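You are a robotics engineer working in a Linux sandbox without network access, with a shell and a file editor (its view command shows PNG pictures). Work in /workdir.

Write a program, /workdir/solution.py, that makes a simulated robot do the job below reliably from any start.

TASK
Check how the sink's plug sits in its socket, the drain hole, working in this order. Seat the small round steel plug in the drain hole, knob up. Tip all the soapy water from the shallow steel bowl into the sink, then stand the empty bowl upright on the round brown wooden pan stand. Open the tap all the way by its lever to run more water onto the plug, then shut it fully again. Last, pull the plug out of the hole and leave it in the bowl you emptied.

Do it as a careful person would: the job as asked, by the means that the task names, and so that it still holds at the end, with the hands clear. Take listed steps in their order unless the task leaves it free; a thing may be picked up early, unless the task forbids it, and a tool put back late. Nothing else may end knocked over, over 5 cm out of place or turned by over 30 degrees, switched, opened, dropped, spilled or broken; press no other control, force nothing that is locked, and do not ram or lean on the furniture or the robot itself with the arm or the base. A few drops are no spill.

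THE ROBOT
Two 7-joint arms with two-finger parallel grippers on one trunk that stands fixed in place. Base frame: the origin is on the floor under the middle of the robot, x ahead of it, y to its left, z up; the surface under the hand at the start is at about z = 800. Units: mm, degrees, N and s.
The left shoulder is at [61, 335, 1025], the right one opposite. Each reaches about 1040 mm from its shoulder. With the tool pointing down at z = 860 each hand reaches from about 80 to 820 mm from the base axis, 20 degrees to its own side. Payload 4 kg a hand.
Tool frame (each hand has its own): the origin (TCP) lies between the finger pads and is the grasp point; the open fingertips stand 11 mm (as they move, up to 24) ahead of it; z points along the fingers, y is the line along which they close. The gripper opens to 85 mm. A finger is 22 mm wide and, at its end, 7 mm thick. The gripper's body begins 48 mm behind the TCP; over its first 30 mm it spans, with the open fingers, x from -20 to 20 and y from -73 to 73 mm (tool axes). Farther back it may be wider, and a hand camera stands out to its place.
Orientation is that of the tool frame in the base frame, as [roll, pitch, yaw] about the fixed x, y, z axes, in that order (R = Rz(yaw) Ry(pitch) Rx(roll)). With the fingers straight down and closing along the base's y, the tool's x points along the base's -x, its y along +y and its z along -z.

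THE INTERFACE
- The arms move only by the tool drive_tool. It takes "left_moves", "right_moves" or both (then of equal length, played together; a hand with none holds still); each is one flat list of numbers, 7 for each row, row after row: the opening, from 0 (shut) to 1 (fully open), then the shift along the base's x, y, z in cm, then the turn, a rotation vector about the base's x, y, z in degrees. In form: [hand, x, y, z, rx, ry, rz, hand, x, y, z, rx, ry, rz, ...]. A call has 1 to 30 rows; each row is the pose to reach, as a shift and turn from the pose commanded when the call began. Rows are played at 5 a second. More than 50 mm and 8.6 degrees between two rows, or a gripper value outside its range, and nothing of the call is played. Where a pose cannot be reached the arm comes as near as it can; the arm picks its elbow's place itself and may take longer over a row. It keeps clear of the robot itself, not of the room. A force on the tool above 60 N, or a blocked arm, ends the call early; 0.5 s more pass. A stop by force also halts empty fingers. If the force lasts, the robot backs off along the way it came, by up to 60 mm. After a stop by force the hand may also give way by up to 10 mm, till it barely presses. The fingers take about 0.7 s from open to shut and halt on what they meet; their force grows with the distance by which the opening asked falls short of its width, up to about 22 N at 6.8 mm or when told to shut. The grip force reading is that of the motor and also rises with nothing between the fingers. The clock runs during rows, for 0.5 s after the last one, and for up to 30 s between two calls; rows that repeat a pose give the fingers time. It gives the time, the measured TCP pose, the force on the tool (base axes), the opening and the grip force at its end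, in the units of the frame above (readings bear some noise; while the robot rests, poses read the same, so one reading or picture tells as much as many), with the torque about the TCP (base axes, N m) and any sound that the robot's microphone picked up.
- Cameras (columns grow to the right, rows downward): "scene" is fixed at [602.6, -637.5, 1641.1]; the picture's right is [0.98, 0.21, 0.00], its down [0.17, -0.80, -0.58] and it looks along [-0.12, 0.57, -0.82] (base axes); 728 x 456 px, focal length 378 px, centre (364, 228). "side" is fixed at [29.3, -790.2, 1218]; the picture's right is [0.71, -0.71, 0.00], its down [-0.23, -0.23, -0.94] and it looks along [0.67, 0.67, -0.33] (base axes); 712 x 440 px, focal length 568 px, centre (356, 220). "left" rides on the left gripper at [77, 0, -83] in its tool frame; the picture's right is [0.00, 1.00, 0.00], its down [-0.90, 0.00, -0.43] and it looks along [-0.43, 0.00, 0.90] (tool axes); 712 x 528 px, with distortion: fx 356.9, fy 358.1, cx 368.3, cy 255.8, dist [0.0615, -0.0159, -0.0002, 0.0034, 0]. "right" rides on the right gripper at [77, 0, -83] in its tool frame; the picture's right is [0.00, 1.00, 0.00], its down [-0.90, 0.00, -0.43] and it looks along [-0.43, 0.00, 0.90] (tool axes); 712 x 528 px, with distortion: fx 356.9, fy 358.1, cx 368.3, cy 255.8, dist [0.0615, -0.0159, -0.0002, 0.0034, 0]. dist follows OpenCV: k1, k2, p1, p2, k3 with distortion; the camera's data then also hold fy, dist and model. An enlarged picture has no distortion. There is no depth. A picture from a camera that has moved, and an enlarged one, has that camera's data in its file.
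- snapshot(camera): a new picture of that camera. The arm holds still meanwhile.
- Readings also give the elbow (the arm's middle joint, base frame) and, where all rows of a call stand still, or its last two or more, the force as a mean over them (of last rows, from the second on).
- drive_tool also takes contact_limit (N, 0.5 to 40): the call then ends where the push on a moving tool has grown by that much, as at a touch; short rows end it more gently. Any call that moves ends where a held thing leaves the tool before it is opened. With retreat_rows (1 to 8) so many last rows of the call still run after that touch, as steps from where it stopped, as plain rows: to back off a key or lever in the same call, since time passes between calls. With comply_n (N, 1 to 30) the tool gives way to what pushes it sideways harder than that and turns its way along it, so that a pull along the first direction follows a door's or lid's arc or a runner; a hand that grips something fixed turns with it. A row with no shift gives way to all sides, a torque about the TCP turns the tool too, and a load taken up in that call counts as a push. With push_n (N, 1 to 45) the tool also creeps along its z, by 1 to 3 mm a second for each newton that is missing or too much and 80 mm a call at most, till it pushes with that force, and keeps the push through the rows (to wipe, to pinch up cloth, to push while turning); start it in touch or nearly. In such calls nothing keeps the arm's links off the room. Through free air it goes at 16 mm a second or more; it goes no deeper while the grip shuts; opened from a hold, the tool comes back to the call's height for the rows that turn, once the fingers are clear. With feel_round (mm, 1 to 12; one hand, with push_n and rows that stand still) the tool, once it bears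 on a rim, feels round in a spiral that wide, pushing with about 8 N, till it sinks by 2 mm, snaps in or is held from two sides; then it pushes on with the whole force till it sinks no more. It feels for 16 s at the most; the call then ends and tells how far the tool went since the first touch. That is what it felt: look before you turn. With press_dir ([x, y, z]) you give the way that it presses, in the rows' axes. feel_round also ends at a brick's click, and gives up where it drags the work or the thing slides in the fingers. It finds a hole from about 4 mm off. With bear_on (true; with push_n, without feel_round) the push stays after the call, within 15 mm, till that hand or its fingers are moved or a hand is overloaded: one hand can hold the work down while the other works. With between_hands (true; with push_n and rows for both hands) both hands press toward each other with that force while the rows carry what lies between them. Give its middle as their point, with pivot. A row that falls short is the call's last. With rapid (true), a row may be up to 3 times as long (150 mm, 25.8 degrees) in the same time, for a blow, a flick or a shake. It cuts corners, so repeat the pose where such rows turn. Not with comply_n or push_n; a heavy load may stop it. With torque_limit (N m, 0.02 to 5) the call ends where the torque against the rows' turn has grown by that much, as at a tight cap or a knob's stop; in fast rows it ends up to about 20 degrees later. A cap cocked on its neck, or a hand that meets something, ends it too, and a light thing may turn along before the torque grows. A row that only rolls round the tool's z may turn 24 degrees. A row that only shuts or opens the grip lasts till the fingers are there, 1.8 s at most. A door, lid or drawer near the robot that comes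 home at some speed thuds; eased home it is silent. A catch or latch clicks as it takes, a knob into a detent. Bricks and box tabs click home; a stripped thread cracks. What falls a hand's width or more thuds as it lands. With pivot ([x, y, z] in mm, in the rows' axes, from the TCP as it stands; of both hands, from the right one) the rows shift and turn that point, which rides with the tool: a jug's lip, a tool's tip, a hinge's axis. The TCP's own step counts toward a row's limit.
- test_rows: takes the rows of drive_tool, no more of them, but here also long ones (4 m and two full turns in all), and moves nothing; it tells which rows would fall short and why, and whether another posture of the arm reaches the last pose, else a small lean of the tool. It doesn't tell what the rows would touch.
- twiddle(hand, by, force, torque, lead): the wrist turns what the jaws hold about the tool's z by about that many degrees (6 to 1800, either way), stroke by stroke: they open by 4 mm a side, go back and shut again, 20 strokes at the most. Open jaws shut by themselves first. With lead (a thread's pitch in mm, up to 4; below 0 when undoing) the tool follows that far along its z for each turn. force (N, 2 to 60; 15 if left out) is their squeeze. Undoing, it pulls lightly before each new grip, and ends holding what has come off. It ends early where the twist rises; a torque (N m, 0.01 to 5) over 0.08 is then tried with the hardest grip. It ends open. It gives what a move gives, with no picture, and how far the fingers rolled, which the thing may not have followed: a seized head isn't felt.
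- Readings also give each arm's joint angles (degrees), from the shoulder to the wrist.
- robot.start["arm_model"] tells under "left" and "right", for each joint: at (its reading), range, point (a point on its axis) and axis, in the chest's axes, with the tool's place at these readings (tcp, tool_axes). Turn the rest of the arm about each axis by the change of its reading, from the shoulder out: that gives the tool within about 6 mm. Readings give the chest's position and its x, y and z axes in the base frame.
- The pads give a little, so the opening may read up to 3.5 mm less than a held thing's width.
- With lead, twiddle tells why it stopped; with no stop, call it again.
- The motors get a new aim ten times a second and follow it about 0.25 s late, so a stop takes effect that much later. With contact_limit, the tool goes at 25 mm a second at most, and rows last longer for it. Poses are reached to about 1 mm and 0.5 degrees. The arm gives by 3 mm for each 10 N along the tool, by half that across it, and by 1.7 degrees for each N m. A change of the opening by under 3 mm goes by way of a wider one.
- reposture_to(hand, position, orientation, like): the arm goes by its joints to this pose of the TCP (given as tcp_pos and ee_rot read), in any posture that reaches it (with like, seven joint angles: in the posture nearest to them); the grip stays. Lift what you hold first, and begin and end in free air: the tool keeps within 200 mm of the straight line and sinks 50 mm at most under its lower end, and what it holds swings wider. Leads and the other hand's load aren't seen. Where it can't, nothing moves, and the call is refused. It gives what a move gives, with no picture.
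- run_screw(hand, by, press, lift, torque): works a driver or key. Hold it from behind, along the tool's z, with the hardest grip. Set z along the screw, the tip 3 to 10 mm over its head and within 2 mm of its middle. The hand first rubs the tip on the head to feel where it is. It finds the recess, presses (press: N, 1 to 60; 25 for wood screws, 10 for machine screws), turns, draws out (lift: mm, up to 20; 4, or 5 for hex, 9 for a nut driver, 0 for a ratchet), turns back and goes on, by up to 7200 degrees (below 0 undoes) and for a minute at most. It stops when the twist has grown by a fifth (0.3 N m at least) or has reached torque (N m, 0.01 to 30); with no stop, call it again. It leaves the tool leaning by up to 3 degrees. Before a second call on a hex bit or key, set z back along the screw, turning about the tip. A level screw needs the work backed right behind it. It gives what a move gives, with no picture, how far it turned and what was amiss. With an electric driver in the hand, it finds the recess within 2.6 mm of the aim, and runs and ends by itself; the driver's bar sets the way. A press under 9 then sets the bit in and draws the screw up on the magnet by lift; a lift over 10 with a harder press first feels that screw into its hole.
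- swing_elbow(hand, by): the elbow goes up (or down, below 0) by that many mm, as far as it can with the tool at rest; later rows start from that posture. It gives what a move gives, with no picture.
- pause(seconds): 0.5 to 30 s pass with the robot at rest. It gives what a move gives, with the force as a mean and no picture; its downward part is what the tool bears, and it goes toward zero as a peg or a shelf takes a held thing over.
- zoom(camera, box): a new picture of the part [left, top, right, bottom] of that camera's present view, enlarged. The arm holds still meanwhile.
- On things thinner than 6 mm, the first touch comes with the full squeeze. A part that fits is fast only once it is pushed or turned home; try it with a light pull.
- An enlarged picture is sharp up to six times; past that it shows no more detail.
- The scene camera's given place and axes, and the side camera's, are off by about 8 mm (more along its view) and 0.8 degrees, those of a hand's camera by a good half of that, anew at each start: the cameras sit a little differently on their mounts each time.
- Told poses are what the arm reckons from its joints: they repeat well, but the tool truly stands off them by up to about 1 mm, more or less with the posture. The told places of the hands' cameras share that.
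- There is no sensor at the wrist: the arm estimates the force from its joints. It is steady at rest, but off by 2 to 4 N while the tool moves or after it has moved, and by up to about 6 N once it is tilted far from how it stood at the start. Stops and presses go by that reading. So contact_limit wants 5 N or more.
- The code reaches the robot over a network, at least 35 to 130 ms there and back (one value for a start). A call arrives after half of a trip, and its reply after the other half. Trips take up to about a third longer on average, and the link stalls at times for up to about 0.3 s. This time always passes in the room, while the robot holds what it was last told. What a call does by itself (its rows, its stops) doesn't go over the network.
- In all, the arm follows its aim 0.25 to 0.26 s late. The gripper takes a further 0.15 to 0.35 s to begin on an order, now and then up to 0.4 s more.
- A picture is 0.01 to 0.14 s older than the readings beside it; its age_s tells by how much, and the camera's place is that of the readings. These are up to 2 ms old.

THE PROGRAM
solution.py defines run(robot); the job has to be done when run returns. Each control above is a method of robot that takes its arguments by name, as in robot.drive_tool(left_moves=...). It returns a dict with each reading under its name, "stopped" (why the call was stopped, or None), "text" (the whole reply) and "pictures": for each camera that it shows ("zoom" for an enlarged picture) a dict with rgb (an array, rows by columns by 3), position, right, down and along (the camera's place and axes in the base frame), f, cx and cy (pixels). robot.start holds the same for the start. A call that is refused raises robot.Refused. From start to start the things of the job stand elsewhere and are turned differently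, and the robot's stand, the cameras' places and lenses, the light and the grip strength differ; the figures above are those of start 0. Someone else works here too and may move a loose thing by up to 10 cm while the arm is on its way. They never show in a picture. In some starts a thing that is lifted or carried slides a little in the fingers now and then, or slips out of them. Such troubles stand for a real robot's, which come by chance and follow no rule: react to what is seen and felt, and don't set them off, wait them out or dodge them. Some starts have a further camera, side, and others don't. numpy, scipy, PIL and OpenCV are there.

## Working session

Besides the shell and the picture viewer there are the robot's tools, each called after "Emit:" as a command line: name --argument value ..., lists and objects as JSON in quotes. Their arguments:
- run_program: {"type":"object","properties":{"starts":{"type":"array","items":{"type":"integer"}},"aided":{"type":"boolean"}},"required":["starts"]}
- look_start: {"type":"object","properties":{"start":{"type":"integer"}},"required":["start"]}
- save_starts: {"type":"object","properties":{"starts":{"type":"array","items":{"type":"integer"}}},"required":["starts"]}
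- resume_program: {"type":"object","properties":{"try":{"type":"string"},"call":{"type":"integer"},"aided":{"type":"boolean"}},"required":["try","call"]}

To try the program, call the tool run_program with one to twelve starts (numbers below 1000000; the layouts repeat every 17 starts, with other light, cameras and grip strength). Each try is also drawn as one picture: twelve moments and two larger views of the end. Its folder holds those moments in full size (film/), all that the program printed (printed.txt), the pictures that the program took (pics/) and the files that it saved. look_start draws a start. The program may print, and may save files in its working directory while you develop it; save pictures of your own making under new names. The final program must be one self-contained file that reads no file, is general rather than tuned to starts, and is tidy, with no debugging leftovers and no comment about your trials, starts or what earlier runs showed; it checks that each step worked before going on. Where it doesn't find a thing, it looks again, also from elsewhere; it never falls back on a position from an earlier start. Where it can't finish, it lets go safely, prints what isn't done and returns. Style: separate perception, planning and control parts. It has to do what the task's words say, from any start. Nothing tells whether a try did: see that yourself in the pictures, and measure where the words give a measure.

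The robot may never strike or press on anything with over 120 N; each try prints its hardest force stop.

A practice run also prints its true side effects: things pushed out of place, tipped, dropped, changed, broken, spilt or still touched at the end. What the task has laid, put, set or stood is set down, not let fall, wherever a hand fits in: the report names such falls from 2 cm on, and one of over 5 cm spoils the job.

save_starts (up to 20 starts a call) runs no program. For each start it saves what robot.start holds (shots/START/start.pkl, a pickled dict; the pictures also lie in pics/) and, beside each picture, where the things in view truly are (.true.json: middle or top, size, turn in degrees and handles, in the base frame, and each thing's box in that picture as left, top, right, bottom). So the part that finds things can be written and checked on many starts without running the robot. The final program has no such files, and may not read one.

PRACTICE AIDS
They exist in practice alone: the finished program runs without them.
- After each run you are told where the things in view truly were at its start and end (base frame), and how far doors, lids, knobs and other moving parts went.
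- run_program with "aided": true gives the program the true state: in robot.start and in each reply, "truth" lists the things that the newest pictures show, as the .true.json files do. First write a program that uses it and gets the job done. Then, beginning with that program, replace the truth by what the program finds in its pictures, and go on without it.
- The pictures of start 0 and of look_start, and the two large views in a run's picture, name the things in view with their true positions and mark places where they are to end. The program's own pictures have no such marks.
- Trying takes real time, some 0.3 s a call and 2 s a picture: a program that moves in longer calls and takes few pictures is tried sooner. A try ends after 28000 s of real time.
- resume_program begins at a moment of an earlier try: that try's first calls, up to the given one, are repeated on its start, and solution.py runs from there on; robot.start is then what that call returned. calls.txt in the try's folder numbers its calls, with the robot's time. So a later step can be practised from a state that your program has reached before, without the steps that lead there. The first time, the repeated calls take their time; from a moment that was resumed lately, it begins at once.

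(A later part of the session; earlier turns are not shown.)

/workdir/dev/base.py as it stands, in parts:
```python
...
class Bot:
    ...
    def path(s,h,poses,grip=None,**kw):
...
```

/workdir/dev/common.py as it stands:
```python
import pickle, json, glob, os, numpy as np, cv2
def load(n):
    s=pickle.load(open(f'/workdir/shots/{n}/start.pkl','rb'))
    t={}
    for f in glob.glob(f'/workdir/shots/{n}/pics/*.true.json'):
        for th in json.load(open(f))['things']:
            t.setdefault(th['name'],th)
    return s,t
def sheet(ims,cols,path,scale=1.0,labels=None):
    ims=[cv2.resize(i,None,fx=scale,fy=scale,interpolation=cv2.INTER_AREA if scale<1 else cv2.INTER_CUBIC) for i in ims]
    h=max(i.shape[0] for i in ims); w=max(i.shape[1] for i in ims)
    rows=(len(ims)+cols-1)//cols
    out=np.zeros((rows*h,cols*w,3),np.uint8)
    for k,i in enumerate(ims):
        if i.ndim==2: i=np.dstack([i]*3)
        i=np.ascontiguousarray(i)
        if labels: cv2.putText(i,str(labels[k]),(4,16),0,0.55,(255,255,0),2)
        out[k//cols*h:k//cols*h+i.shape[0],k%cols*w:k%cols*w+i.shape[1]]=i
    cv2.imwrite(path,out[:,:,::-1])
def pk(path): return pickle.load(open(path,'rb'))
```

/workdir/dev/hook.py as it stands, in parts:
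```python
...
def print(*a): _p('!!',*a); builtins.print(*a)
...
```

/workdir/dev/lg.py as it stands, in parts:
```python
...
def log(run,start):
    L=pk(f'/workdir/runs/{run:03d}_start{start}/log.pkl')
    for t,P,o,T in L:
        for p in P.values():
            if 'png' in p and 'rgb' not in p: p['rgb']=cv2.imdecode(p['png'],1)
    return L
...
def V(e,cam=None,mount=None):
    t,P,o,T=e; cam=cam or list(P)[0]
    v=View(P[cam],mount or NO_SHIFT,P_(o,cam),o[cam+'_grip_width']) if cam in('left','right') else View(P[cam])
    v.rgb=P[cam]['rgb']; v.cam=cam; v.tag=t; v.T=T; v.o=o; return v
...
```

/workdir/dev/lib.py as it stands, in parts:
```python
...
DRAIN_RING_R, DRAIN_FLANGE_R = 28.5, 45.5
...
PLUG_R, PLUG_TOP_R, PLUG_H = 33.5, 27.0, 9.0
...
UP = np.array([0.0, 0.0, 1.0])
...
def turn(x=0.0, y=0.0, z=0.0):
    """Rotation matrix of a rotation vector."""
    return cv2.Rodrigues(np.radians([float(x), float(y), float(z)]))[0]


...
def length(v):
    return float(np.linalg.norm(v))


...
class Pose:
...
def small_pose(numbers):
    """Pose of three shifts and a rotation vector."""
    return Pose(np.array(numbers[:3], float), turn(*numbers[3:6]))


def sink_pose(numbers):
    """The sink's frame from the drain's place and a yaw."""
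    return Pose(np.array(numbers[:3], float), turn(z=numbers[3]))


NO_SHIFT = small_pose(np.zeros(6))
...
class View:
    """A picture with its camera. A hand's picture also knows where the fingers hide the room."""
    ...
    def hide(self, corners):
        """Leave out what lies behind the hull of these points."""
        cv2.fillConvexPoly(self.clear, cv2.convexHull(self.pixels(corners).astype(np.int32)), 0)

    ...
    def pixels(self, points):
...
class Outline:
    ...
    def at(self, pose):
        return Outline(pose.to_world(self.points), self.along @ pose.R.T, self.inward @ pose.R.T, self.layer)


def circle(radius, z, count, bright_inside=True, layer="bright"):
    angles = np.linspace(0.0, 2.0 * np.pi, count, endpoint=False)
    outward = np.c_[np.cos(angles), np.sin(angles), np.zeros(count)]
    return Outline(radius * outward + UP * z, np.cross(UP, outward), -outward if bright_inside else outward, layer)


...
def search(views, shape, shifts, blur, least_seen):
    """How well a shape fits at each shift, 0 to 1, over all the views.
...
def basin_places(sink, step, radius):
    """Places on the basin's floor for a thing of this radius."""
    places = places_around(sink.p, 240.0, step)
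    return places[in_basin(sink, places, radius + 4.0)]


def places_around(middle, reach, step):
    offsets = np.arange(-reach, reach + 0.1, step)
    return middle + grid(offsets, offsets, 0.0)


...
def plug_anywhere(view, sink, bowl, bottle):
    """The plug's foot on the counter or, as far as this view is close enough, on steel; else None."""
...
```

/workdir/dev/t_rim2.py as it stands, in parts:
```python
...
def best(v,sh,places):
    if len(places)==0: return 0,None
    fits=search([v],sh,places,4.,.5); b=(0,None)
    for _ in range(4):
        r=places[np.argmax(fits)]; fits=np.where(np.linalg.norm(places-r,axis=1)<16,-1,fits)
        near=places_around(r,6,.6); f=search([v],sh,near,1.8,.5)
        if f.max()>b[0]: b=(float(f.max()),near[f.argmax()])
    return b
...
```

View /tmp/v149.png

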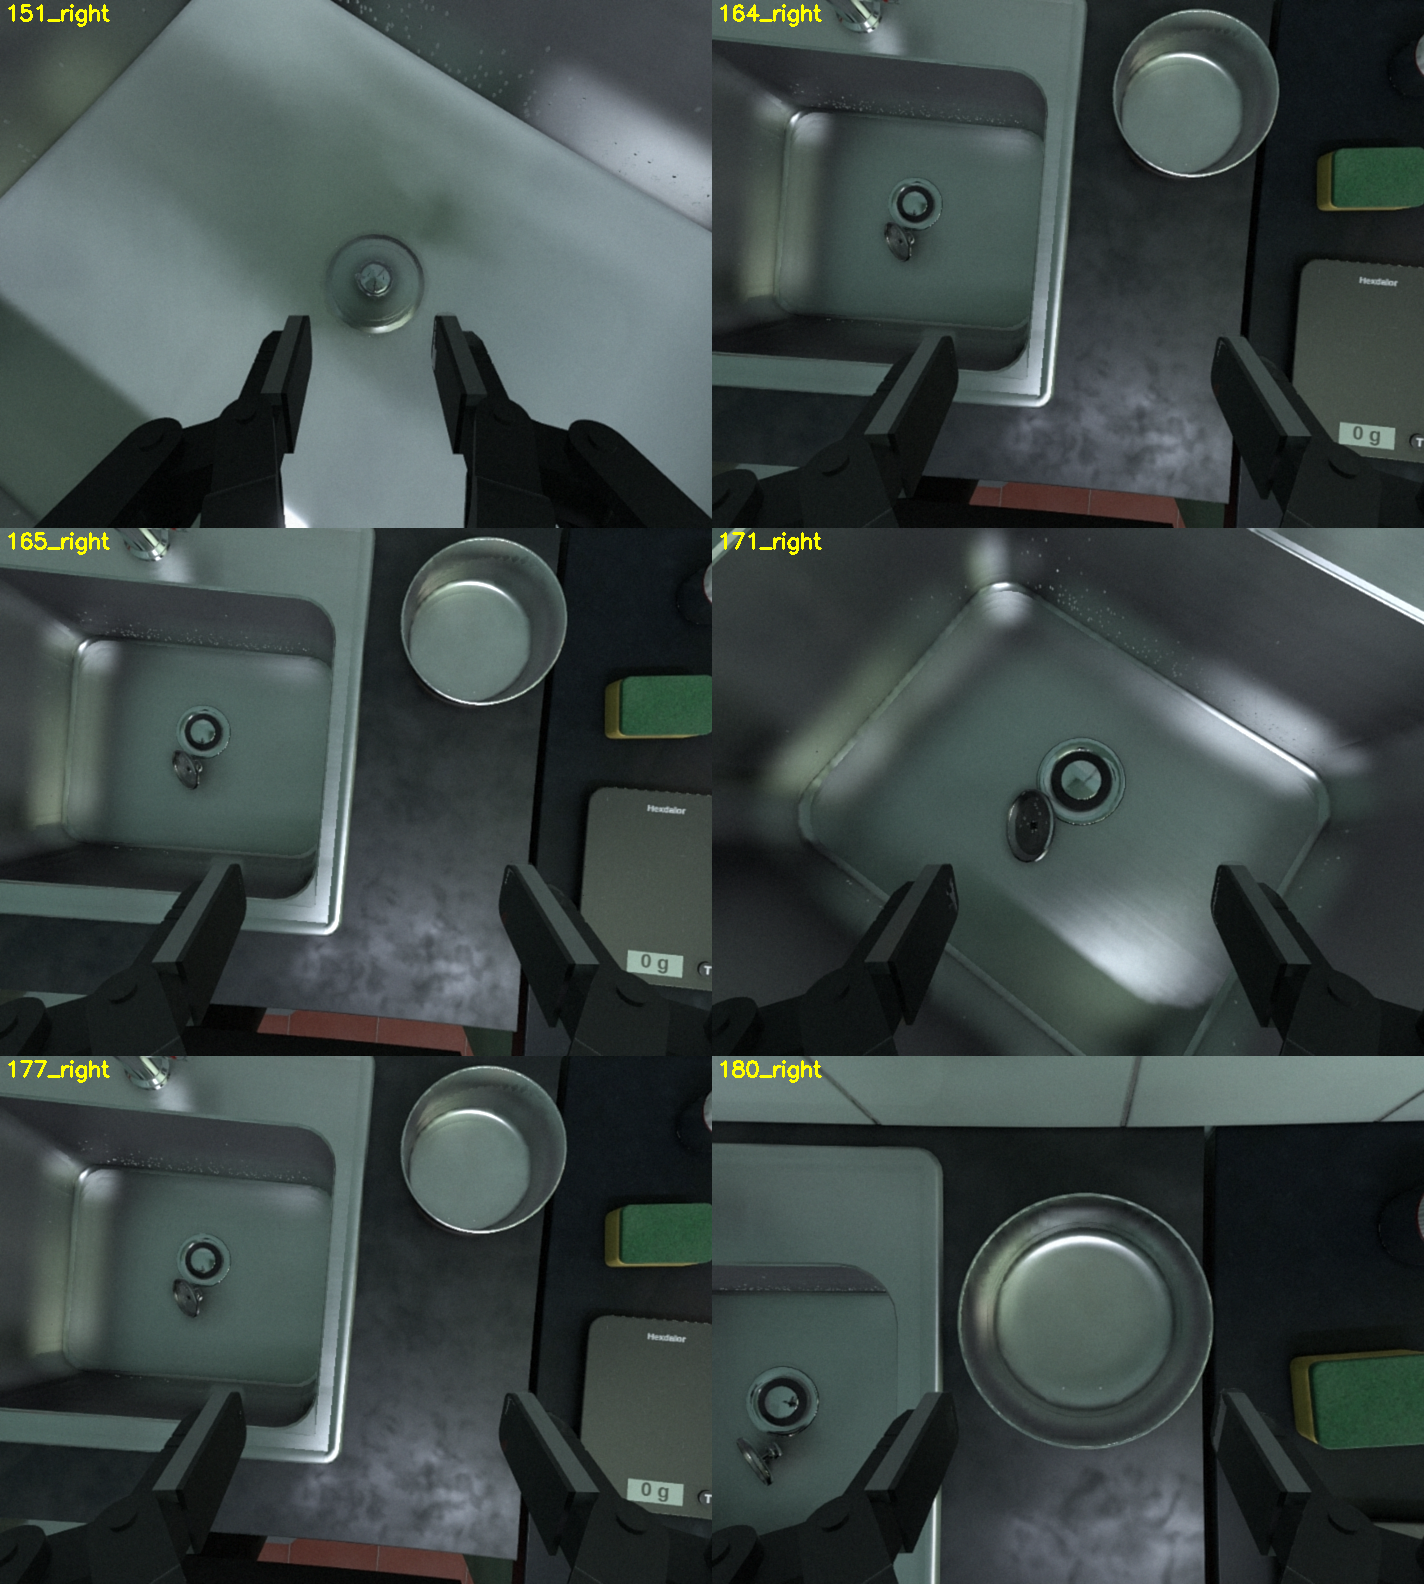

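```bash
cd /workdir
cp solution.py dev/solution_042.py; cat dev/lg.py; cat dev/o.sh; sed -n 255,280p src/4_job.py; ls runs | grep 019; cat dev/e40.py | head -60; python - <<'E'
import pickle
s=pickle.load(open('/workdir/shots/0/start.pkl','rb'))
print(s['arm_model']['right']['range'])
import json,glob
for f in glob.glob('/workdir/shots/0/pics/*left.true.json'):
    for t in json.load(open(f))['things']:
        if t['name']=='plug': print(t)
E
```

```text
import sys,pickle,numpy as np,cv2,glob
sys.path.insert(0,'/workdir')
from common import *
def log(run,start):
    L=pk(f'/workdir/runs/{run:03d}_start{start}/log.pkl')
    for t,P,o,T in L:
        for p in P.values():
            if 'png' in p and 'rgb' not in p: p['rgb']=cv2.imdecode(p['png'],1)
    return L
from lib import *
np.set_printoptions(precision=1,suppress=True,linewidth=200)
def P_(o,h): return Pose(np.array(o[h+'_tcp_pos']),Rotation.from_euler('xyz',o[h+'_ee_rot'],degrees=True).as_matrix())
def V(e,cam=None,mount=None):
    t,P,o,T=e; cam=cam or list(P)[0]
    v=View(P[cam],mount or NO_SHIFT,P_(o,cam),o[cam+'_grip_width']) if cam in('left','right') else View(P[cam])
    v.rgb=P[cam]['rgb']; v.cam=cam; v.tag=t; v.T=T; v.o=o; return v
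def draw(v,outs=(),mask=True,gain=1.0):
    im=np.clip(v.rgb*gain,0,255).astype(np.uint8).copy()
    if mask:
        cs,_=cv2.findContours(1-v.clear,cv2.RETR_LIST,cv2.CHAIN_APPROX_SIMPLE); cv2.drawContours(im,cs,-1,(0,0,255),1)
    for o in outs:
        for u in v.pixels(o.points): cv2.circle(im,(int(u[0]*16),int(u[1]*16)),16,(255,0,0),-1,cv2.LINE_AA,4)
    return im
RUNS=[(8,k) for k in (1,2,3,5,6,7,8,9)]+[(7,1),(7,4)]
# o.sh RUN [grep pattern]
for d in /workdir/runs/$(printf %03d $1)_start*; do echo "== $d"; if [ -n "$2" ]; then grep -E "$2" $d/out.txt | cut -c1-230; else cut -c1-230 $d/out.txt; fi; done
        spots = [(-230.0, 330.0, SINK_DEPTH), (60.0, 340.0, SINK_DEPTH), (-80.0, 440.0, SINK_DEPTH)]
        return self.views_over(arm, self.sink.to_world(np.array(spots) * [1, arm.side, 1]))

    def basin_views(self, arm):
        spots = [(-150.0, 130.0, 0.0), (0.0, 160.0, 0.0), (-110.0, 20.0, 0.0)]
        return self.views_over(arm, self.sink.to_world(np.array(spots) * [1, arm.side, 1]))

    def drain_views(self, arm):
        self.hands.set_out(arm, self.drain_headings(arm), lambda heading: plug_way(self.sink.p, heading, 1.0))
        yield arm.look()

    def bowl_views(self, arm):
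        return self.views_over(arm, [] if self.bowl is None else [self.bowl], 290.0)

    def drain_headings(self, arm):
        return headings_near(bearing(self.sink.p - arm.model.shoulder) - 5.0 * arm.side, 30.0, 10.0)

    def look_for(self, name, find, first_arm, *sources):
        """Go through these kinds of views, with one hand and then with the other, until a thing is found."""
        for arm in self.hands.both(first_arm):
            for view in chain.from_iterable(source(arm) for source in sources):
                place = find(view)
                if place is not None:
                    return place
        raise Trouble(f"the {name} is nowhere to be seen")

019_start12
019_start3
019_start6

_run0=_run
def _run(robot):
    robot.start.update({k:v for k,v in MODEL.items() if k not in robot.start})
    robot.start['pictures']={h:robot.snapshot(camera=h)['pictures'][h] for h in HANDS}
    job=Job(robot); job.survey(); job.stand=job.sink.to_world([-4.,-348,170])
    for k in range(3):
        try: job.place_bowl(); break
        except Trouble as t: print(t); job.hands.clear_away()
[[-175.0, 175.0], [-126.0, 126.0], [-175.0, 175.0], [2.0, 145.0], [-175.0, 175.0], [-117.0, 117.0], [-175.0, 175.0]]
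{'name': 'plug', 'centre': [605.0, 317.0, 813.0], 'size': [68.0, 68.0, 27.0], 'yaw': -127.0, 'tilt': 0, 'foot_top_z': [800.0, 827.0], 'handles': [[605.0, 317.0, 822.0]], 'box': [488, 258, 542, 305]}
```

```bash
cd /workdir && cat dev/fake.py
```

```text
"""Kinematic stand-in for the robot: checks planning and job logic with perception replaced by the truth."""
import sys,time; sys.path.insert(0,'/workdir/dev')
import lib
from lib import *
from common import load
np.set_printoptions(precision=0,suppress=True,linewidth=200)
CAM=Pose(np.array([77.,0,-83]),np.array([[0,1,0],[-.9026,0,-.4305],[-.4305,0,.9026]]).T)
class Fake:
    class Refused(Exception): pass
    def __init__(s,n,rng,slip=0.0,move=0.0,**place):
        s.start,t=load(n); s.rng=rng; s.slip=slip; s.move=move; s.drain=np.array(t['kitchen sink plug hole']['top'],float); s.sink=Pose(s.drain,np.eye(3))
        f=lambda k:np.array(t[k]['centre'][:2]+[800.]) if k in t else None
        s.at={'plug':f('plug'),'bowl':f('steel bowl of soapy water'),'stand':f('wooden pan stand'),'bottle':f('washing-up liquid')}
        if s.at['stand'] is None: s.at['stand']=np.array([s.drain[0]+150,-380,800.])
        if s.at['bottle'] is None: s.at['bottle']=np.array([s.drain[0]+130,400,800.])
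        for k,v in place.items(): s.at[k]=s.drain+np.array(v,float)
        s.K={h:Kinematics(s.start,h) for h in HANDS}; s.q={h:np.array(s.start[h+'_joint angles']) for h in HANDS}; s.w={h:85. for h in HANDS}
        s.held=None; s.lever=0.; s.maxlever=0; s.water=4.; s.clock=0.; s.events=[]; s.calls=0; s.worst=''; s.stat={h:np.full(3,999.) for h in HANDS}; s.carried={'plug':0,'bowl':0}
    def pose(s,h): return s.K[h].forward(s.q[h])[0]
    def reply(s,stopped=None):
        s.calls+=1; o={'stopped':stopped,'text':'','clock':s.clock}
        for h in HANDS:
            P=s.pose(h); o|={h+'_tcp_pos':P.p,h+'_ee_rot':Rotation.from_matrix(P.R).as_euler('xyz',degrees=True),h+'_joint angles':s.q[h].copy(),h+'_grip_width':s.w[h],
              h+'_wrist_force':[0,0,-(s.water if s.held and s.held[:2]==(h,'bowl') else 0)]}
        return o
    def support(s,name,p):
        if name=='plug' and flat_distance(p,s.at['bowl'])<45: return s.at['bowl'][2]+4
        if in_basin(s.sink,p): return 630.
        return 813. if flat_distance(p,s.at['stand'])<72 else 800.
    def drop(s,scatter=0):
        h,name,rel=s.held; s.held=None
        if name=='lever': return
        p=s.at[name]; fall=p[2]-s.support(name,p); p=p+np.r_[s.rng.normal(size=2)*scatter*fall,0]*1.0
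        d=flat_distance(p,s.at['bowl'])
        if name=='plug' and 34<d<108: p=p+(p-s.at['bowl'])*[1,1,0]*((34 if d<80 else 108)/d-1)
        if in_basin(s.sink,p):
            r=40 if name=='plug' else 92; l=p-s.drain; l[0]=np.clip(l[0],-219+r,151-r); l[1]=np.clip(l[1],-229+r,229-r); p=l+s.drain
        p[2]=s.support(name,p); s.at[name]=p
        if scatter: s.events.append(f'slip {name} {fall:.0f} -> {p-s.drain}')
    def grip(s,h,w):
        P=s.pose(h)
        if s.held and s.held[0]==h:
            if w>25: s.drop(); s.w[h]=w
            return
        if w<1 and s.w[h]>25:
            if length(P.to_world(KNOB_IN_TOOL)-s.at['plug']-UP*KNOB_Z)<8: s.held=(h,'plug',Pose(P.to_local(s.at['plug']),P.R.T)); s.w[h]=20.5; return
            if abs(flat_distance(P.p,s.at['bowl'])-78)<10 and 10<P.p[2]-s.at['bowl'][2]<55: s.held=(h,'bowl',Pose(P.to_local(s.at['bowl']),P.R.T)); s.w[h]=5.5; return
            if length(P.p-lever_grip(s.sink,30,s.lever).p)<12: s.held=(h,'lever',(P.R,s.lever)); s.w[h]=11.5; return
        s.w[h]=w
    def drive_tool(s,contact_limit=None,**kw):
        (k,rows),=kw.items(); h=k.split('_')[0]; P0=s.pose(h); last=P0
        for row in np.reshape(rows,(-1,7)):
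            goal=Pose(P0.p+10*row[1:4],turn(*row[4:])@P0.R)
            if length(goal.p-last.p)>50 or length(turn_between(last.R,goal.R))>8.6: raise s.Refused('long row')
            last=goal; s.grip(h,row[0]*85); s.clock+=.2
            q=s.K[h].solve(s.q[h],goal,8)
            if q is None: s.events.append('unreachable row '+str([f.function for f in __import__('inspect').stack(0)[4:8]])+str(s.q[h])); return s.reply()
            s.q[h]=q; P=s.pose(h)
            e=s.K[h].forward(q)[1][3]; st=s.stat[h]; st[0]=min(st[0],abs(q[5])); st[1]=min(st[1],487-72-e[1]); st[2]=min(st[2],s.K[h].joint_room(q))
            if st[2]==s.K[h].joint_room(q)<8: s.worst=(h,[f.function for f in __import__('inspect').stack(0)[3:7]],q,P.p)
            if s.held and s.held[0]==h:
                name,rel=s.held[1:]
                if name=='lever':
                    a=rel[1]-turn_between(rel[0],P.R)[1]; s.lever=np.clip(a,0,40); s.maxlever=max(s.maxlever,s.lever)
                    if contact_limit and (a>44 or a<-2.4): return s.reply('touch')
                    continue
                B=P@rel; s.at[name]=B.p; s.carried[name]+=.2
                if name=='bowl' and B.R[2,2]<0.1: s.water=0.
                if contact_limit and B.p[2]<s.support(name,B.p)+(0 if name=='plug' else 4): return s.reply('touch')
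                if B.R[2,2]>.9 and not contact_limit and s.rng.random()<s.slip*.2 and B.p[2]>s.support(name,B.p)+8: s.drop(.25); s.w[h]=0.; return s.reply('left the tool')
        s.clock+=.5; return s.reply()
    def reposture_to(s,hand,position,orientation,like):
        q=s.K[hand].solve(np.array(like),Pose(np.array(position),Rotation.from_euler('xyz',orientation,degrees=True).as_matrix()),10)
        if q is None: raise s.Refused('unreachable')
        if abs(q[1])<2.5:
            d=s.rng.uniform(-35,35); q=s.K[hand].solve(q+[d,0,d,0,0,0,0],s.K[hand].forward(q)[0],10)
        s.q[hand]=q; s.clock+=2
        if s.rng.random()<s.move:
            name=s.rng.choice(['plug','bowl','stand']); p=s.at[name]
            for _ in range(30):
                a=s.rng.uniform(0,6.3); n=p+s.rng.uniform(40,100)*np.array([np.cos(a),np.sin(a),0]); l=n-s.drain; R={'plug':34,'bowl':82,'stand':72,'bottle':40}
                if p[2]==800 and not (name=='stand' and flat_distance(p,s.at['bowl'])<50) and -335+R[name]<l[0]<273-R[name] and 240+R[name]*.8<abs(l[1])<487-R[name] and all(flat_distance(n,v)>R[name]+R[k] for k,v in s.at.items() if k!=name):
                    s.at[name]=n; s.events.append(f'moved {name} {l}'); s.move=0; break
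        return s.reply()
    def pause(s,seconds): s.clock+=seconds; return s.reply()
    def snapshot(s,camera):
        C=s.pose(camera)@CAM; p=dict(s.start['pictures'][camera]); p.update(position=C.p,right=C.R[:,0],down=C.R[:,1],along=C.R[:,2]); return {'pictures':{camera:p},'stopped':None}
def patch(r):
    def vis(v,name,rad,z,share=.55): return not(r.held and r.held[1]==name) and v.shows(v.pixels(circle(rad,z,24).points+r.at[name])).mean()>share
    N=lambda name:r.at[name]+np.r_[r.rng.normal(size=2)*.5,0]
    inb=lambda:in_basin(r.sink,r.at['plug']); inbowl=lambda:flat_distance(r.at['plug'],r.at['bowl'])<45
    lib.rough_sink=lambda views:r.drain.copy(); lib.survey_sink=lambda *a:(r.sink,{h:NO_SHIFT for h in HANDS})
    lib.plug_on_counter=lambda v,s,b,c:N('plug') if vis(v,'plug',33,5) and not inb() and not inbowl() else None
    lib.plug_in_basin=lambda v,s:N('plug') if vis(v,'plug',33,5) and inb() and length(v.camera.p-r.at['plug'])<520 else None
    lib.plug_on_drain=lambda v,s:N('plug') if vis(v,'plug',27,5) and flat_distance(r.at['plug'],r.drain)<25 else None
    lib.plug_in_bowl=lambda v,b:N('plug') if vis(v,'plug',33,5) and inbowl() else None
    lib.drain_state=lambda v,s:'open' if flat_distance(r.at['plug'],r.drain)>25 else 'covered'
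    lib.drain_middle=lambda v,s:r.drain
    lib.bowl_at=lambda v,places:N('bowl') if vis(v,'bowl',82,59,.45) and np.min(np.linalg.norm(places-r.at['bowl'],axis=1))<16 else None
    lib.bowl_leaning_on=lambda v,s:None
    lib.stand_at=lambda v,s:N('stand') if vis(v,'stand',72,6) and flat_distance(r.at['stand'],r.at['bowl'])>100 else None
    lib.stand_beside_bowl=lambda v,s,b:N('stand') if 30<flat_distance(r.at['stand'],r.at['bowl'])<160 else None
    lib.bottle_on_counter=lambda v,s:N('bottle') if vis(v,'bottle',30,0,.3) else None
    lib.stream_fit=lambda v,s:.5*(r.lever>3)
def go(n,seed=0,verbose=False,**kw):
    r=Fake(n,np.random.default_rng(seed),**kw); patch(r); lib.print=lambda *a:None if 'slipped' in a[0] or (r.events and r.events[-1][-20:]==a[0][-20:]) else r.events.append(a[0].replace('Trouble in the step ','')[:9]+'..'+a[0][-45:] if a[0][0]!='T' or 'step' in a[0] else a[0]); t=time.process_time(); lib.run(r)
    ok=flat_distance(r.at['bowl'],r.at['stand'])<25 and flat_distance(r.at['plug'],r.at['bowl'])<45 and r.water==0 and r.maxlever==40 and r.lever==0 and not r.held
    print(n,seed,'OK ' if ok else 'BAD',f"t{r.clock:.0f} cpu{time.process_time()-t:.0f} carry {r.carried['plug']:.0f}/{r.carried['bowl']:.0f} q6/wall/lim {r.stat['left']} {r.stat['right'][[0,2]]}",' | '.join(e for e in r.events if e!='The job is done.') +(str(r.worst) if verbose>1 else '') if verbose or not ok else [sum('slip ' in e for e in r.events)]+[e for e in r.events if '..' in e],flush=True); return ok
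if __name__=='__main__':
    from multiprocessing import Pool
    import functools
    def one(a): return go(a[0],a[1],**kw)
    kw=eval(sys.argv[2]) if len(sys.argv)>2 else {}
    cases=[c if isinstance(c,tuple) else (c,0) for c in eval(sys.argv[1])]
    with Pool(2) as p: res=p.map(one,cases,1)
    print(sum(res),'of',len(res))
```

```bash
cd /workdir/dev && cat > t_ov0.py <<'E'
from lg import *
for st in (6,12,3):
    L=log(19,st)
    ims=[];labs=[]
    for k,e in enumerate(L):
        t=e[3].get('plug')
        if t and t['tilt']>20:
            print(st,k,e[0],list(e[1]),t)
E
python t_ov0.py | cut -c1-330 | head -30; python - <<'E'
import cv2, numpy as np
d='/workdir/runs/044_start149/pics/'
import glob,json,sys
sys.path.insert(0,'/workdir/dev')
from lib import *
from common import sheet
ims=[];labs=[]
for f in sorted(glob.glob(d+'*.png')):
    n=f.split('/')[-1][:-4]
    if int(n[:3])<164: continue
    j=json.load(open(f[:-4]+'.json')); rgb=cv2.imread(f)[:,:,::-1]
    j['rgb']=rgb
    try: v=View(j)
    except Exception as e: print(j.keys()); break
    u=v.pixels(np.array([[561.,6,650]]))[0]
    if not(60<u[0]<650 and 60<u[1]<468): continue
    x,y=u.astype(int)
    ims.append(np.clip(rgb[y-60:y+60,x-60:x+60]*1.6,0,255).astype(np.uint8)); labs.append(n)
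print(len(ims))
if ims: sheet(ims[:12],4,'/tmp/ov.png',2.5,labs)
E
```

```text
6 35  ['scene'] {'name': 'plug', 'centre': [625.0, 73.0, 647.0], 'size': [68.0, 68.0, 27.0], 'yaw': 139.0, 'tilt': 139, 'foot_top_z': [609.0, 685.0], 'handles': [[619.0, 75.0, 640.0]]}
6 36  ['right'] {'name': 'plug', 'centre': [625.0, 73.0, 647.0], 'size': [68.0, 68.0, 27.0], 'yaw': 139.0, 'tilt': 139, 'foot_top_z': [609.0, 685.0], 'handles': [[619.0, 75.0, 640.0]]}
6 37  ['left'] {'name': 'plug', 'centre': [625.0, 73.0, 647.0], 'size': [68.0, 68.0, 27.0], 'yaw': 139.0, 'tilt': 139, 'foot_top_z': [609.0, 685.0], 'handles': [[619.0, 75.0, 640.0]]}
6 38 rest_view ['left'] {'name': 'plug', 'centre': [625.0, 73.0, 647.0], 'size': [68.0, 68.0, 27.0], 'yaw': 139.0, 'tilt': 139, 'foot_top_z': [609.0, 685.0], 'handles': [[619.0, 75.0, 640.0]]}
6 39 rest_view ['right'] {'name': 'plug', 'centre': [625.0, 73.0, 647.0], 'size': [68.0, 68.0, 27.0], 'yaw': 139.0, 'tilt': 139, 'foot_top_z': [609.0, 685.0], 'handles': [[619.0, 75.0, 640.0]]}
6 40 basin_views ['left'] {'name': 'plug', 'centre': [625.0, 73.0, 647.0], 'size': [68.0, 68.0, 27.0], 'yaw': 139.0, 'tilt': 139, 'foot_top_z': [609.0, 685.0], 'handles': [[619.0, 75.0, 640.0]]}
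6 41 close_views ['left'] {'name': 'plug', 'centre': [625.0, 73.0, 647.0], 'size': [68.0, 68.0, 27.0], 'yaw': 139.0, 'tilt': 139, 'foot_top_z': [609.0, 685.0], 'handles': [[619.0, 75.0, 640.0]]}
6 42 close_views ['left'] {'name': 'plug', 'centre': [625.0, 73.0, 647.0], 'size': [68.0, 68.0, 27.0], 'yaw': 139.0, 'tilt': 139, 'foot_top_z': [609.0, 685.0], 'handles': [[619.0, 75.0, 640.0]]}
6 43 close_views ['right'] {'name': 'plug', 'centre': [625.0, 73.0, 647.0], 'size': [68.0, 68.0, 27.0], 'yaw': 139.0, 'tilt': 139, 'foot_top_z': [609.0, 685.0], 'handles': [[619.0, 75.0, 640.0]]}
6 44 close_views ['right'] {'name': 'plug', 'centre': [625.0, 73.0, 647.0], 'size': [68.0, 68.0, 27.0], 'yaw': 139.0, 'tilt': 139, 'foot_top_z': [609.0, 685.0], 'handles': [[619.0, 75.0, 640.0]]}
12 7  ['scene'] {'name': 'plug', 'centre': [535.0, 157.0, 643.0], 'size': [68.0, 68.0, 27.0], 'yaw': -163.0, 'tilt': 180, 'foot_top_z': [630.0, 657.0], 'handles': [[535.0, 157.0, 634.0]]}
12 8  ['right'] {'name': 'plug', 'centre': [535.0, 157.0, 643.0], 'size': [68.0, 68.0, 27.0], 'yaw': -163.0, 'tilt': 180, 'foot_top_z': [630.0, 657.0], 'handles': [[535.0, 157.0, 634.0]]}
12 9  ['left'] {'name': 'plug', 'centre': [535.0, 157.0, 643.0], 'size': [68.0, 68.0, 27.0], 'yaw': -163.0, 'tilt': 180, 'foot_top_z': [630.0, 657.0], 'handles': [[535.0, 157.0, 634.0]]}
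12 10 rest_view ['left'] {'name': 'plug', 'centre': [535.0, 157.0, 643.0], 'size': [68.0, 68.0, 27.0], 'yaw': -163.0, 'tilt': 180, 'foot_top_z': [630.0, 657.0], 'handles': [[535.0, 157.0, 634.0]]}
12 11 rest_view ['right'] {'name': 'plug', 'centre': [535.0, 157.0, 643.0], 'size': [68.0, 68.0, 27.0], 'yaw': -163.0, 'tilt': 180, 'foot_top_z': [630.0, 657.0], 'handles': [[535.0, 157.0, 634.0]]}
12 12 basin_views ['left'] {'name': 'plug', 'centre': [535.0, 157.0, 643.0], 'size': [68.0, 68.0, 27.0], 'yaw': -163.0, 'tilt': 180, 'foot_top_z': [630.0, 657.0], 'handles': [[535.0, 157.0, 634.0]]}
12 13 close_views ['left'] {'name': 'plug', 'centre': [535.0, 157.0, 643.0], 'size': [68.0, 68.0, 27.0], 'yaw': -163.0, 'tilt': 180, 'foot_top_z': [630.0, 657.0], 'handles': [[535.0, 157.0, 634.0]]}
12 14 close_views ['left'] {'name': 'plug', 'centre': [535.0, 157.0, 643.0], 'size': [68.0, 68.0, 27.0], 'yaw': -163.0, 'tilt': 180, 'foot_top_z': [630.0, 657.0], 'handles': [[535.0, 157.0, 634.0]]}
12 15 close_views ['right'] {'name': 'plug', 'centre': [535.0, 157.0, 643.0], 'size': [68.0, 68.0, 27.0], 'yaw': -163.0, 'tilt': 180, 'foot_top_z': [630.0, 657.0], 'handles': [[535.0, 157.0, 634.0]]}
12 16 close_views ['right'] {'name': 'plug', 'centre': [535.0, 157.0, 643.0], 'size': [68.0, 68.0, 27.0], 'yaw': -163.0, 'tilt': 180, 'foot_top_z': [630.0, 657.0], 'handles': [[535.0, 157.0, 634.0]]}
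107
```

View /tmp/ov.png

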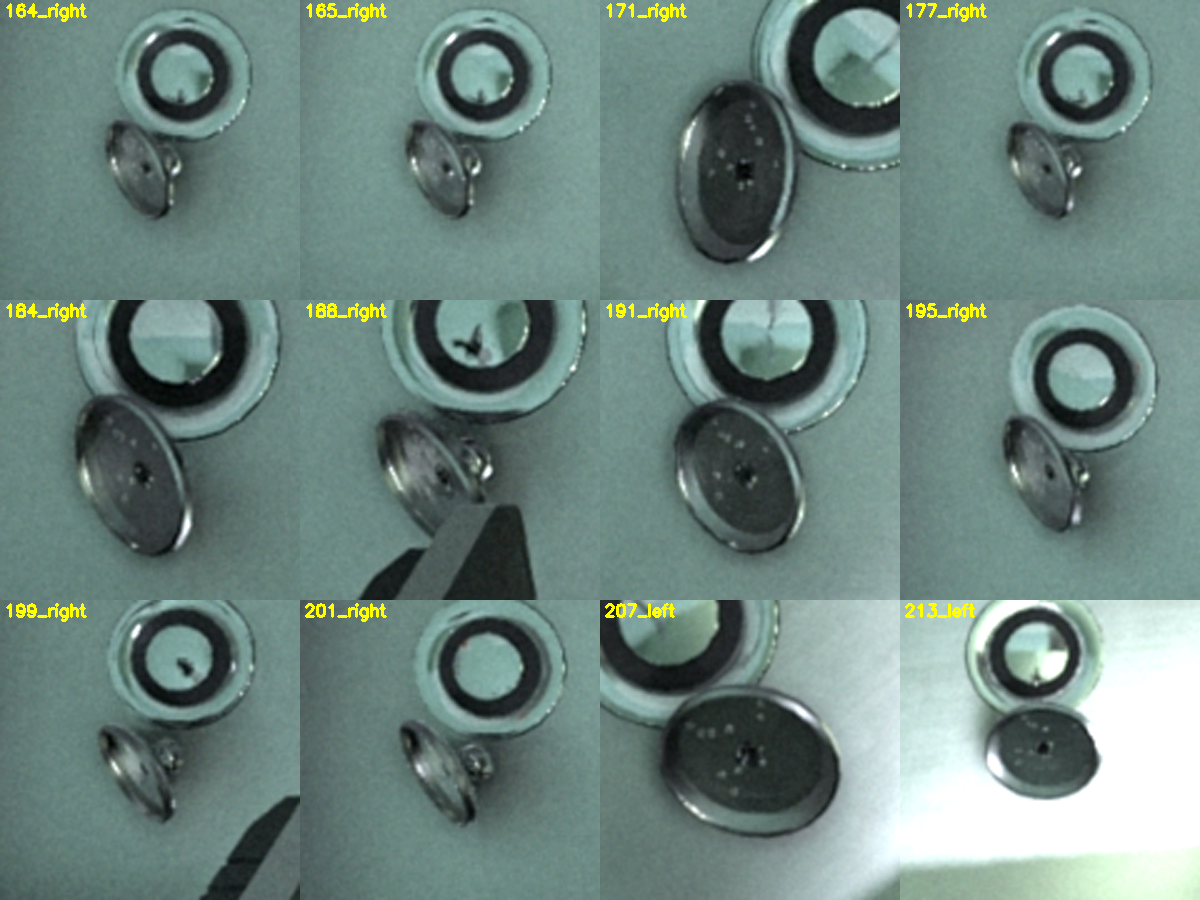

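```bash
cd /workdir/dev && cat > ovlib.py <<'E'
from lg import *
import json
SLOPE=41.0
def lying(place,heading,slope):
    return Pose(place+UP*(22.0 if slope else 27.0),turn(z=heading)@turn(y=180.0-slope))
RIMO=circle(PLUG_R,0.0,48,layer='lines')
HOLE=circle(4.5,7.0,12,bright_inside=False)
def fits(views,shape,places,h,s,blur,seen=0.7):
    return search(views,[o.at(lying(np.zeros(3),h,s)) for o in shape],places,blur,seen)
def find(views,places,shape=(RIMO,HOLE),coarse=(RIMO,),N=5):
    atts=[(0.,0.)]+[(h,SLOPE) for h in np.arange(0.,360,30)]
    C=[]
    for h,s in atts:
        f=fits(views,coarse,places,h,s,4.0); C.append((f.max(),places[np.argmax(f)],h,s))
    C.sort(key=lambda c:-c[0]); out=[]
    for f0,p,h,s in C[:N]:
        near=places_around(p,5.,1.); best=None
        for hh in (h+np.arange(-18,19,6.) if s else [h]):
            f=fits(views,shape,near,hh,s,1.8)
            if best is None or f.max()>best[0]: best=(f.max(),near[np.argmax(f)],hh%360,s,f0)
        out.append(best)
    out.sort(key=lambda c:-c[0]); return out
def cal(run,st):
    s,m=pk(f'/workdir/runs/{run:03d}_start{st}/cal.pkl'); return sink_pose(s),{h:small_pose(x) for h,x in m.items()}
def v149(n):
    f='/workdir/runs/044_start149/pics/'+n; j=json.load(open(f+'.json')); j['rgb']=cv2.imread(f+'.png')[:,:,::-1]
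    v=View(j); CAM=Pose(np.array([77.,0,-83]),np.array([[0,1,0],[-.9026,0,-.4305],[-.4305,0,.9026]]).T)
    tool=v.told@Pose(-CAM.R.T@CAM.p,CAM.R.T); v=View(j,NO_SHIFT,tool,85.); v.rgb=j['rgb']; return v
E
cat > t_ov1.py <<'E'
from ovlib import *
import time
def show(o): return ' | '.join(f'{f:.2f}({f0:.2f}) {p[:2]} {h:.0f}/{s:.0f}' for f,p,h,s,f0 in o[:3])
sink=sink_pose([623,0,630,0])
for n in ['164_right','171_right','180_right','184_right','188_right','191_right','199_right','207_left','213_left','217_left']:
    v=v149(n); t=time.time(); o=find([v],basin_places(sink,4.,25.)); print(n,f'd{length(v.camera.p-[561,6,650]):.0f}',show(o),f'{time.time()-t:.1f}s', plug_anywhere(v,sink,None,None))
for st,ks in ((6,range(36,45)),(12,range(8,17))):
    L=log(19,st); sink,M=cal(19,st)
    for k in ks:
        cam=list(L[k][1])[0]; v=V(L[k],cam,M[cam]); c=np.array(L[k][3]['plug']['centre'])
        o=find([v],basin_places(sink,4.,25.)); print(st,k,f'd{length(v.camera.p-c):.0f}',c,show(o),plug_anywhere(v,sink,None,None))
E
python t_ov1.py
```

```text
164_right d661 0.65(0.81) [615. -17.] 204/41 | 0.64(0.80) [615. -17.] 198/41 | 0.63(0.80) [612.  -9.] 36/41 1.4s None
171_right d340 0.69(0.79) [611.  -9.] 90/41 | 0.69(0.80) [610.  -9.] 78/41 | 0.66(0.80) [610.  -5.] 18/41 1.3s None
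180_right d626 0.71(0.76) [621. -27.] 0/0 | 0.66(0.76) [623. -24.] 162/41 | 0.60(0.74) [623. -22.] 138/41 1.1s None
184_right d414 0.62(0.79) [609.  -6.] 102/41 | 0.61(0.79) [609.  -7.] 78/41 | 0.60(0.78) [610.  -4.] 0/41 1.3s None
188_right d421 0.67(0.79) [612.  -3.] 174/41 | 0.67(0.80) [616.  -6.] 144/41 | 0.66(0.79) [616.  -7.] 138/41 1.3s None
191_right d385 0.64(0.79) [607.   1.] 126/41 | 0.63(0.79) [608.   1.] 330/41 | 0.61(0.78) [608.   0.] 348/41 1.3s None
199_right d664 0.75(0.78) [615. -13.] 192/41 | 0.75(0.77) [615. -13.] 192/41 | 0.74(0.78) [617. -13.] 144/41 1.3s None
207_left d339 0.65(0.78) [617.   5.] 0/41 | 0.64(0.79) [618.   6.] 348/41 | 0.60(0.78) [625.   2.] 48/41 1.3s None
213_left d657 0.63(0.74) [628.  15.] 156/41 | 0.62(0.74) [626.  19.] 222/41 | 0.61(0.77) [626.   9.] 174/41 1.3s None
217_left d410 0.78(0.77) [557.  15.] 300/41 | 0.77(0.76) [557.  15.] 312/41 | 0.75(0.73) [558.  15.] 288/41 1.2s [562.1   7.7 630. ]
6 36 d696 [625.  73. 647.] 0.65(0.82) [673.1 -16.3] 198/41 | 0.64(0.81) [670.1  -7.3] 336/41 | 0.63(0.81) [670.1 -11.3] 12/41 None
6 37 d347 [625.  73. 647.] 0.62(0.79) [667.1   7.7] 6/41 | 0.61(0.79) [672.1  14.7] 0/0 | 0.61(0.78) [668.1  14.7] 330/41 None
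6 38 d634 [625.  73. 647.] 0.63(0.74) [673.1  16.7] 210/41 | 0.63(0.75) [670.1  19.7] 0/0 | 0.61(0.72) [667.1  16.7] 342/41 None
6 39 d696 [625.  73. 647.] 0.65(0.81) [672.1 -17.3] 192/41 | 0.64(0.80) [665.1  -9.3] 156/41 | 0.64(0.81) [670.1  -7.3] 330/41 None
6 40 d340 [625.  73. 647.] 0.68(0.80) [664.1   4.7] 294/41 | 0.68(0.82) [665.1   4.7] 288/41 | 0.64(0.80) [673.1   2.7] 48/41 None
6 41 d401 [625.  73. 647.] 0.65(0.81) [663.1   5.7] 18/41 | 0.65(0.80) [663.1   5.7] 18/41 | 0.64(0.81) [664.1   6.7] 264/41 None
6 42 d398 [625.  73. 647.] 0.74(0.80) [665.1   6.7] 222/41 | 0.69(0.81) [672.1  11.7] 324/41 | 0.67(0.80) [672.1  12.7] 318/41 None
6 43 d445 [625.  73. 647.] 0.63(0.81) [665.1  -7.3] 102/41 | 0.62(0.80) [670.1  -9.3] 36/41 | 0.62(0.80) [661.1  -2.3] 48/41 [781.1 179.7 631.3]
6 44 d452 [625.  73. 647.] 0.67(0.81) [665.1  -5.3] 138/41 | 0.67(0.83) [669.1  -5.3] 168/41 | 0.64(0.81) [676.1  -9.3] 240/41 None
12 8 d738 [535. 157. 643.] 0.65(0.79) [615.2  -8.1] 162/41 | 0.65(0.79) [615.2  -8.1] 162/41 | 0.64(0.78) [623.2 -14.1] 0/0 None
12 9 d333 [535. 157. 643.] 0.80(0.80) [535.2 156.9] 0/0 | 0.76(0.79) [536.2 159.9] 240/41 | 0.73(0.78) [535.2 155.9] 90/41 None
12 10 d608 [535. 157. 643.] 0.80(0.77) [532.2 157.9] 0/0 | 0.74(0.76) [533.2 160.9] 258/41 | 0.64(0.78) [621.2  15.9] 216/41 None
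12 11 d738 [535. 157. 643.] 0.65(0.79) [620.2  -8.1] 24/41 | 0.65(0.81) [620.2  -7.1] 18/41 | 0.64(0.80) [620.2  -7.1] 342/41 None
12 12 d356 [535. 157. 643.] 0.68(0.79) [615.2   5.9] 0/41 | 0.66(0.79) [621.2   2.9] 132/41 | 0.63(0.81) [615.2   4.9] 288/41 None
12 13 d387 [535. 157. 643.] 0.64(0.82) [613.2   5.9] 18/41 | 0.64(0.80) [613.2   5.9] 18/41 | 0.64(0.82) [614.2   8.9] 264/41 [538. 159. 632.]
12 14 d393 [535. 157. 643.] 0.78(0.81) [535.2 156.9] 174/41 | 0.68(0.80) [622.2  12.9] 336/41 | 0.68(0.80) [621.2  11.9] 342/41 [529.3 156.9 632. ]
12 15 d479 [535. 157. 643.] 0.64(0.81) [613.2  -8.1] 96/41 | 0.62(0.80) [615.2  -5.1] 72/41 | 0.62(0.80) [611.2  -2.1] 48/41 [540.3 172.2 632. ]
12 16 d503 [535. 157. 643.] 0.67(0.82) [619.2  -5.1] 168/41 | 0.62(0.80) [622.2  -6.1] 42/41 | 0.62(0.79) [622.2  -6.1] 42/41 [530.8 177.2 632. ]
```

```bash
cd /workdir/dev && cat >> ovlib.py <<'E'
def nodrain(v,sink):
    v=copy.copy(v); v.clear=v.clear.copy(); v.hide(circle(DRAIN_FLANGE_R+4,0.,24).at(sink).points); return v
def show(o): return ' | '.join(f'{f:.2f}({f0:.2f}) {p[:2]} {h:.0f}/{s:.0f}' for f,p,h,s,f0 in o[:3])
E
cat > t_ov2.py <<'E'
from ovlib import *
ims=[];labs=[]
def crop(v,c,outs,lab):
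    u=v.pixels(np.array([c],float))[0]; x,y=u.astype(int); r=55; S=3
    pad=cv2.copyMakeBorder(np.clip(v.rgb*1.4,0,255).astype(np.uint8),r,r,r,r,0)
    if not(0<=x<712 and 0<=y<528): return
    im=cv2.resize(pad[y:y+2*r,x:x+2*r],None,fx=S,fy=S,interpolation=cv2.INTER_CUBIC)
    for o in outs:
        for q in v.pixels(o.points)[::2]: cv2.circle(im,(int((q[0]-x+r+.5)*S*16),int((q[1]-y+r+.5)*S*16)),16,(255,0,0),-1,cv2.LINE_AA,4)
    ims.append(im); labs.append(lab)
for st,ks in ((6,(37,40,41,42,43,44)),(12,(9,12,13,14,15,16))):
    L=log(19,st); sink,M=cal(19,st); vs=[]
    for k in ks:
        cam=list(L[k][1])[0]; v=nodrain(V(L[k],cam,M[cam]),sink); c=np.array(L[k][3]['plug']['centre']); vs.append(v)
        o=find([v],basin_places(sink,4.,25.)); print(st,k,f'd{length(v.camera.p-c):.0f}',c,show(o))
    o=find(vs,places_around(np.r_[c[:2],sink.p[2]],30,4.)); print('joint',show(o))
    P=lying(*o[0][1:4])
    for k,v in zip(ks,vs): crop(v,c,[x.at(P) for x in (RIMO,HOLE,circle(27.,7.,36))],f'{st} {k}')
sheet(ims,4,'/tmp/ov.png',1,labs)
E
python t_ov2.py
```

```text
6 37 d347 [625.  73. 647.] 0.62(0.53) [633.1  69.7] 180/41 | 0.60(0.44) [633.1  73.7] 192/41 | 0.38(0.45) [ 785.1 -147.3] 108/41
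6 40 d340 [625.  73. 647.] 0.75(0.62) [631.1  67.7] 132/41 | 0.75(0.64) [631.1  67.7] 132/41 | 0.66(0.64) [625.1  69.7] 348/41
6 41 d401 [625.  73. 647.] 0.68(0.63) [634.1  70.7] 186/41 | 0.65(0.55) [634.1  72.7] 192/41 | 0.62(0.52) [633.1  68.7] 168/41
6 42 d398 [625.  73. 647.] 0.56(0.58) [632.1  70.7] 168/41 | 0.56(0.47) [632.1  70.7] 168/41 | 0.53(0.48) [629.1  72.7] 312/41
6 43 d445 [625.  73. 647.] 0.44(0.55) [760.1 169.7] 192/41 | 0.42(0.52) [ 782.1 -149.3] 114/41 | 0.42(0.52) [ 784.1 -148.3] 108/41
6 44 d452 [625.  73. 647.] 0.60(0.56) [631.1  73.7] 162/41 | 0.53(0.55) [626.1  71.7] 48/41 | 0.47(0.68) [778.1 164.7] 180/41
joint 0.55(0.51) [633.  71.] 180/41 | 0.55(0.49) [632.  72.] 168/41 | 0.52(0.42) [633.  72.] 192/41
12 9 d333 [535. 157. 643.] 0.80(0.80) [535.2 156.9] 0/0 | 0.76(0.79) [536.2 159.9] 240/41 | 0.74(0.75) [537.2 160.9] 222/41
12 12 d356 [535. 157. 643.] 0.37(0.51) [725.2 179.9] 210/41 | 0.34(0.46) [729.2 173.9] 240/41 | 0.32(0.38) [524.2 -99.1] 294/41
12 13 d387 [535. 157. 643.] 0.78(0.79) [532.2 156.9] 0/0 | 0.74(0.75) [535.2 152.9] 66/41 | 0.67(0.72) [531.2 158.9] 336/41
12 14 d393 [535. 157. 643.] 0.78(0.81) [535.2 156.9] 174/41 | 0.78(0.78) [534.2 157.9] 0/0 | 0.78(0.80) [536.2 159.9] 222/41
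12 15 d479 [535. 157. 643.] 0.71(0.74) [534.2 154.9] 0/0 | 0.57(0.60) [533.2 151.9] 72/41 | 0.57(0.60) [533.2 151.9] 72/41
12 16 d503 [535. 157. 643.] 0.67(0.74) [535.2 153.9] 0/0 | 0.56(0.61) [528.2 152.9] 42/41 | 0.53(0.57) [536.2 150.9] 96/41
joint 0.71(0.72) [535. 155.] 0/0 | 0.61(0.66) [536. 158.] 156/41 | 0.60(0.63) [534. 154.] 78/41
```

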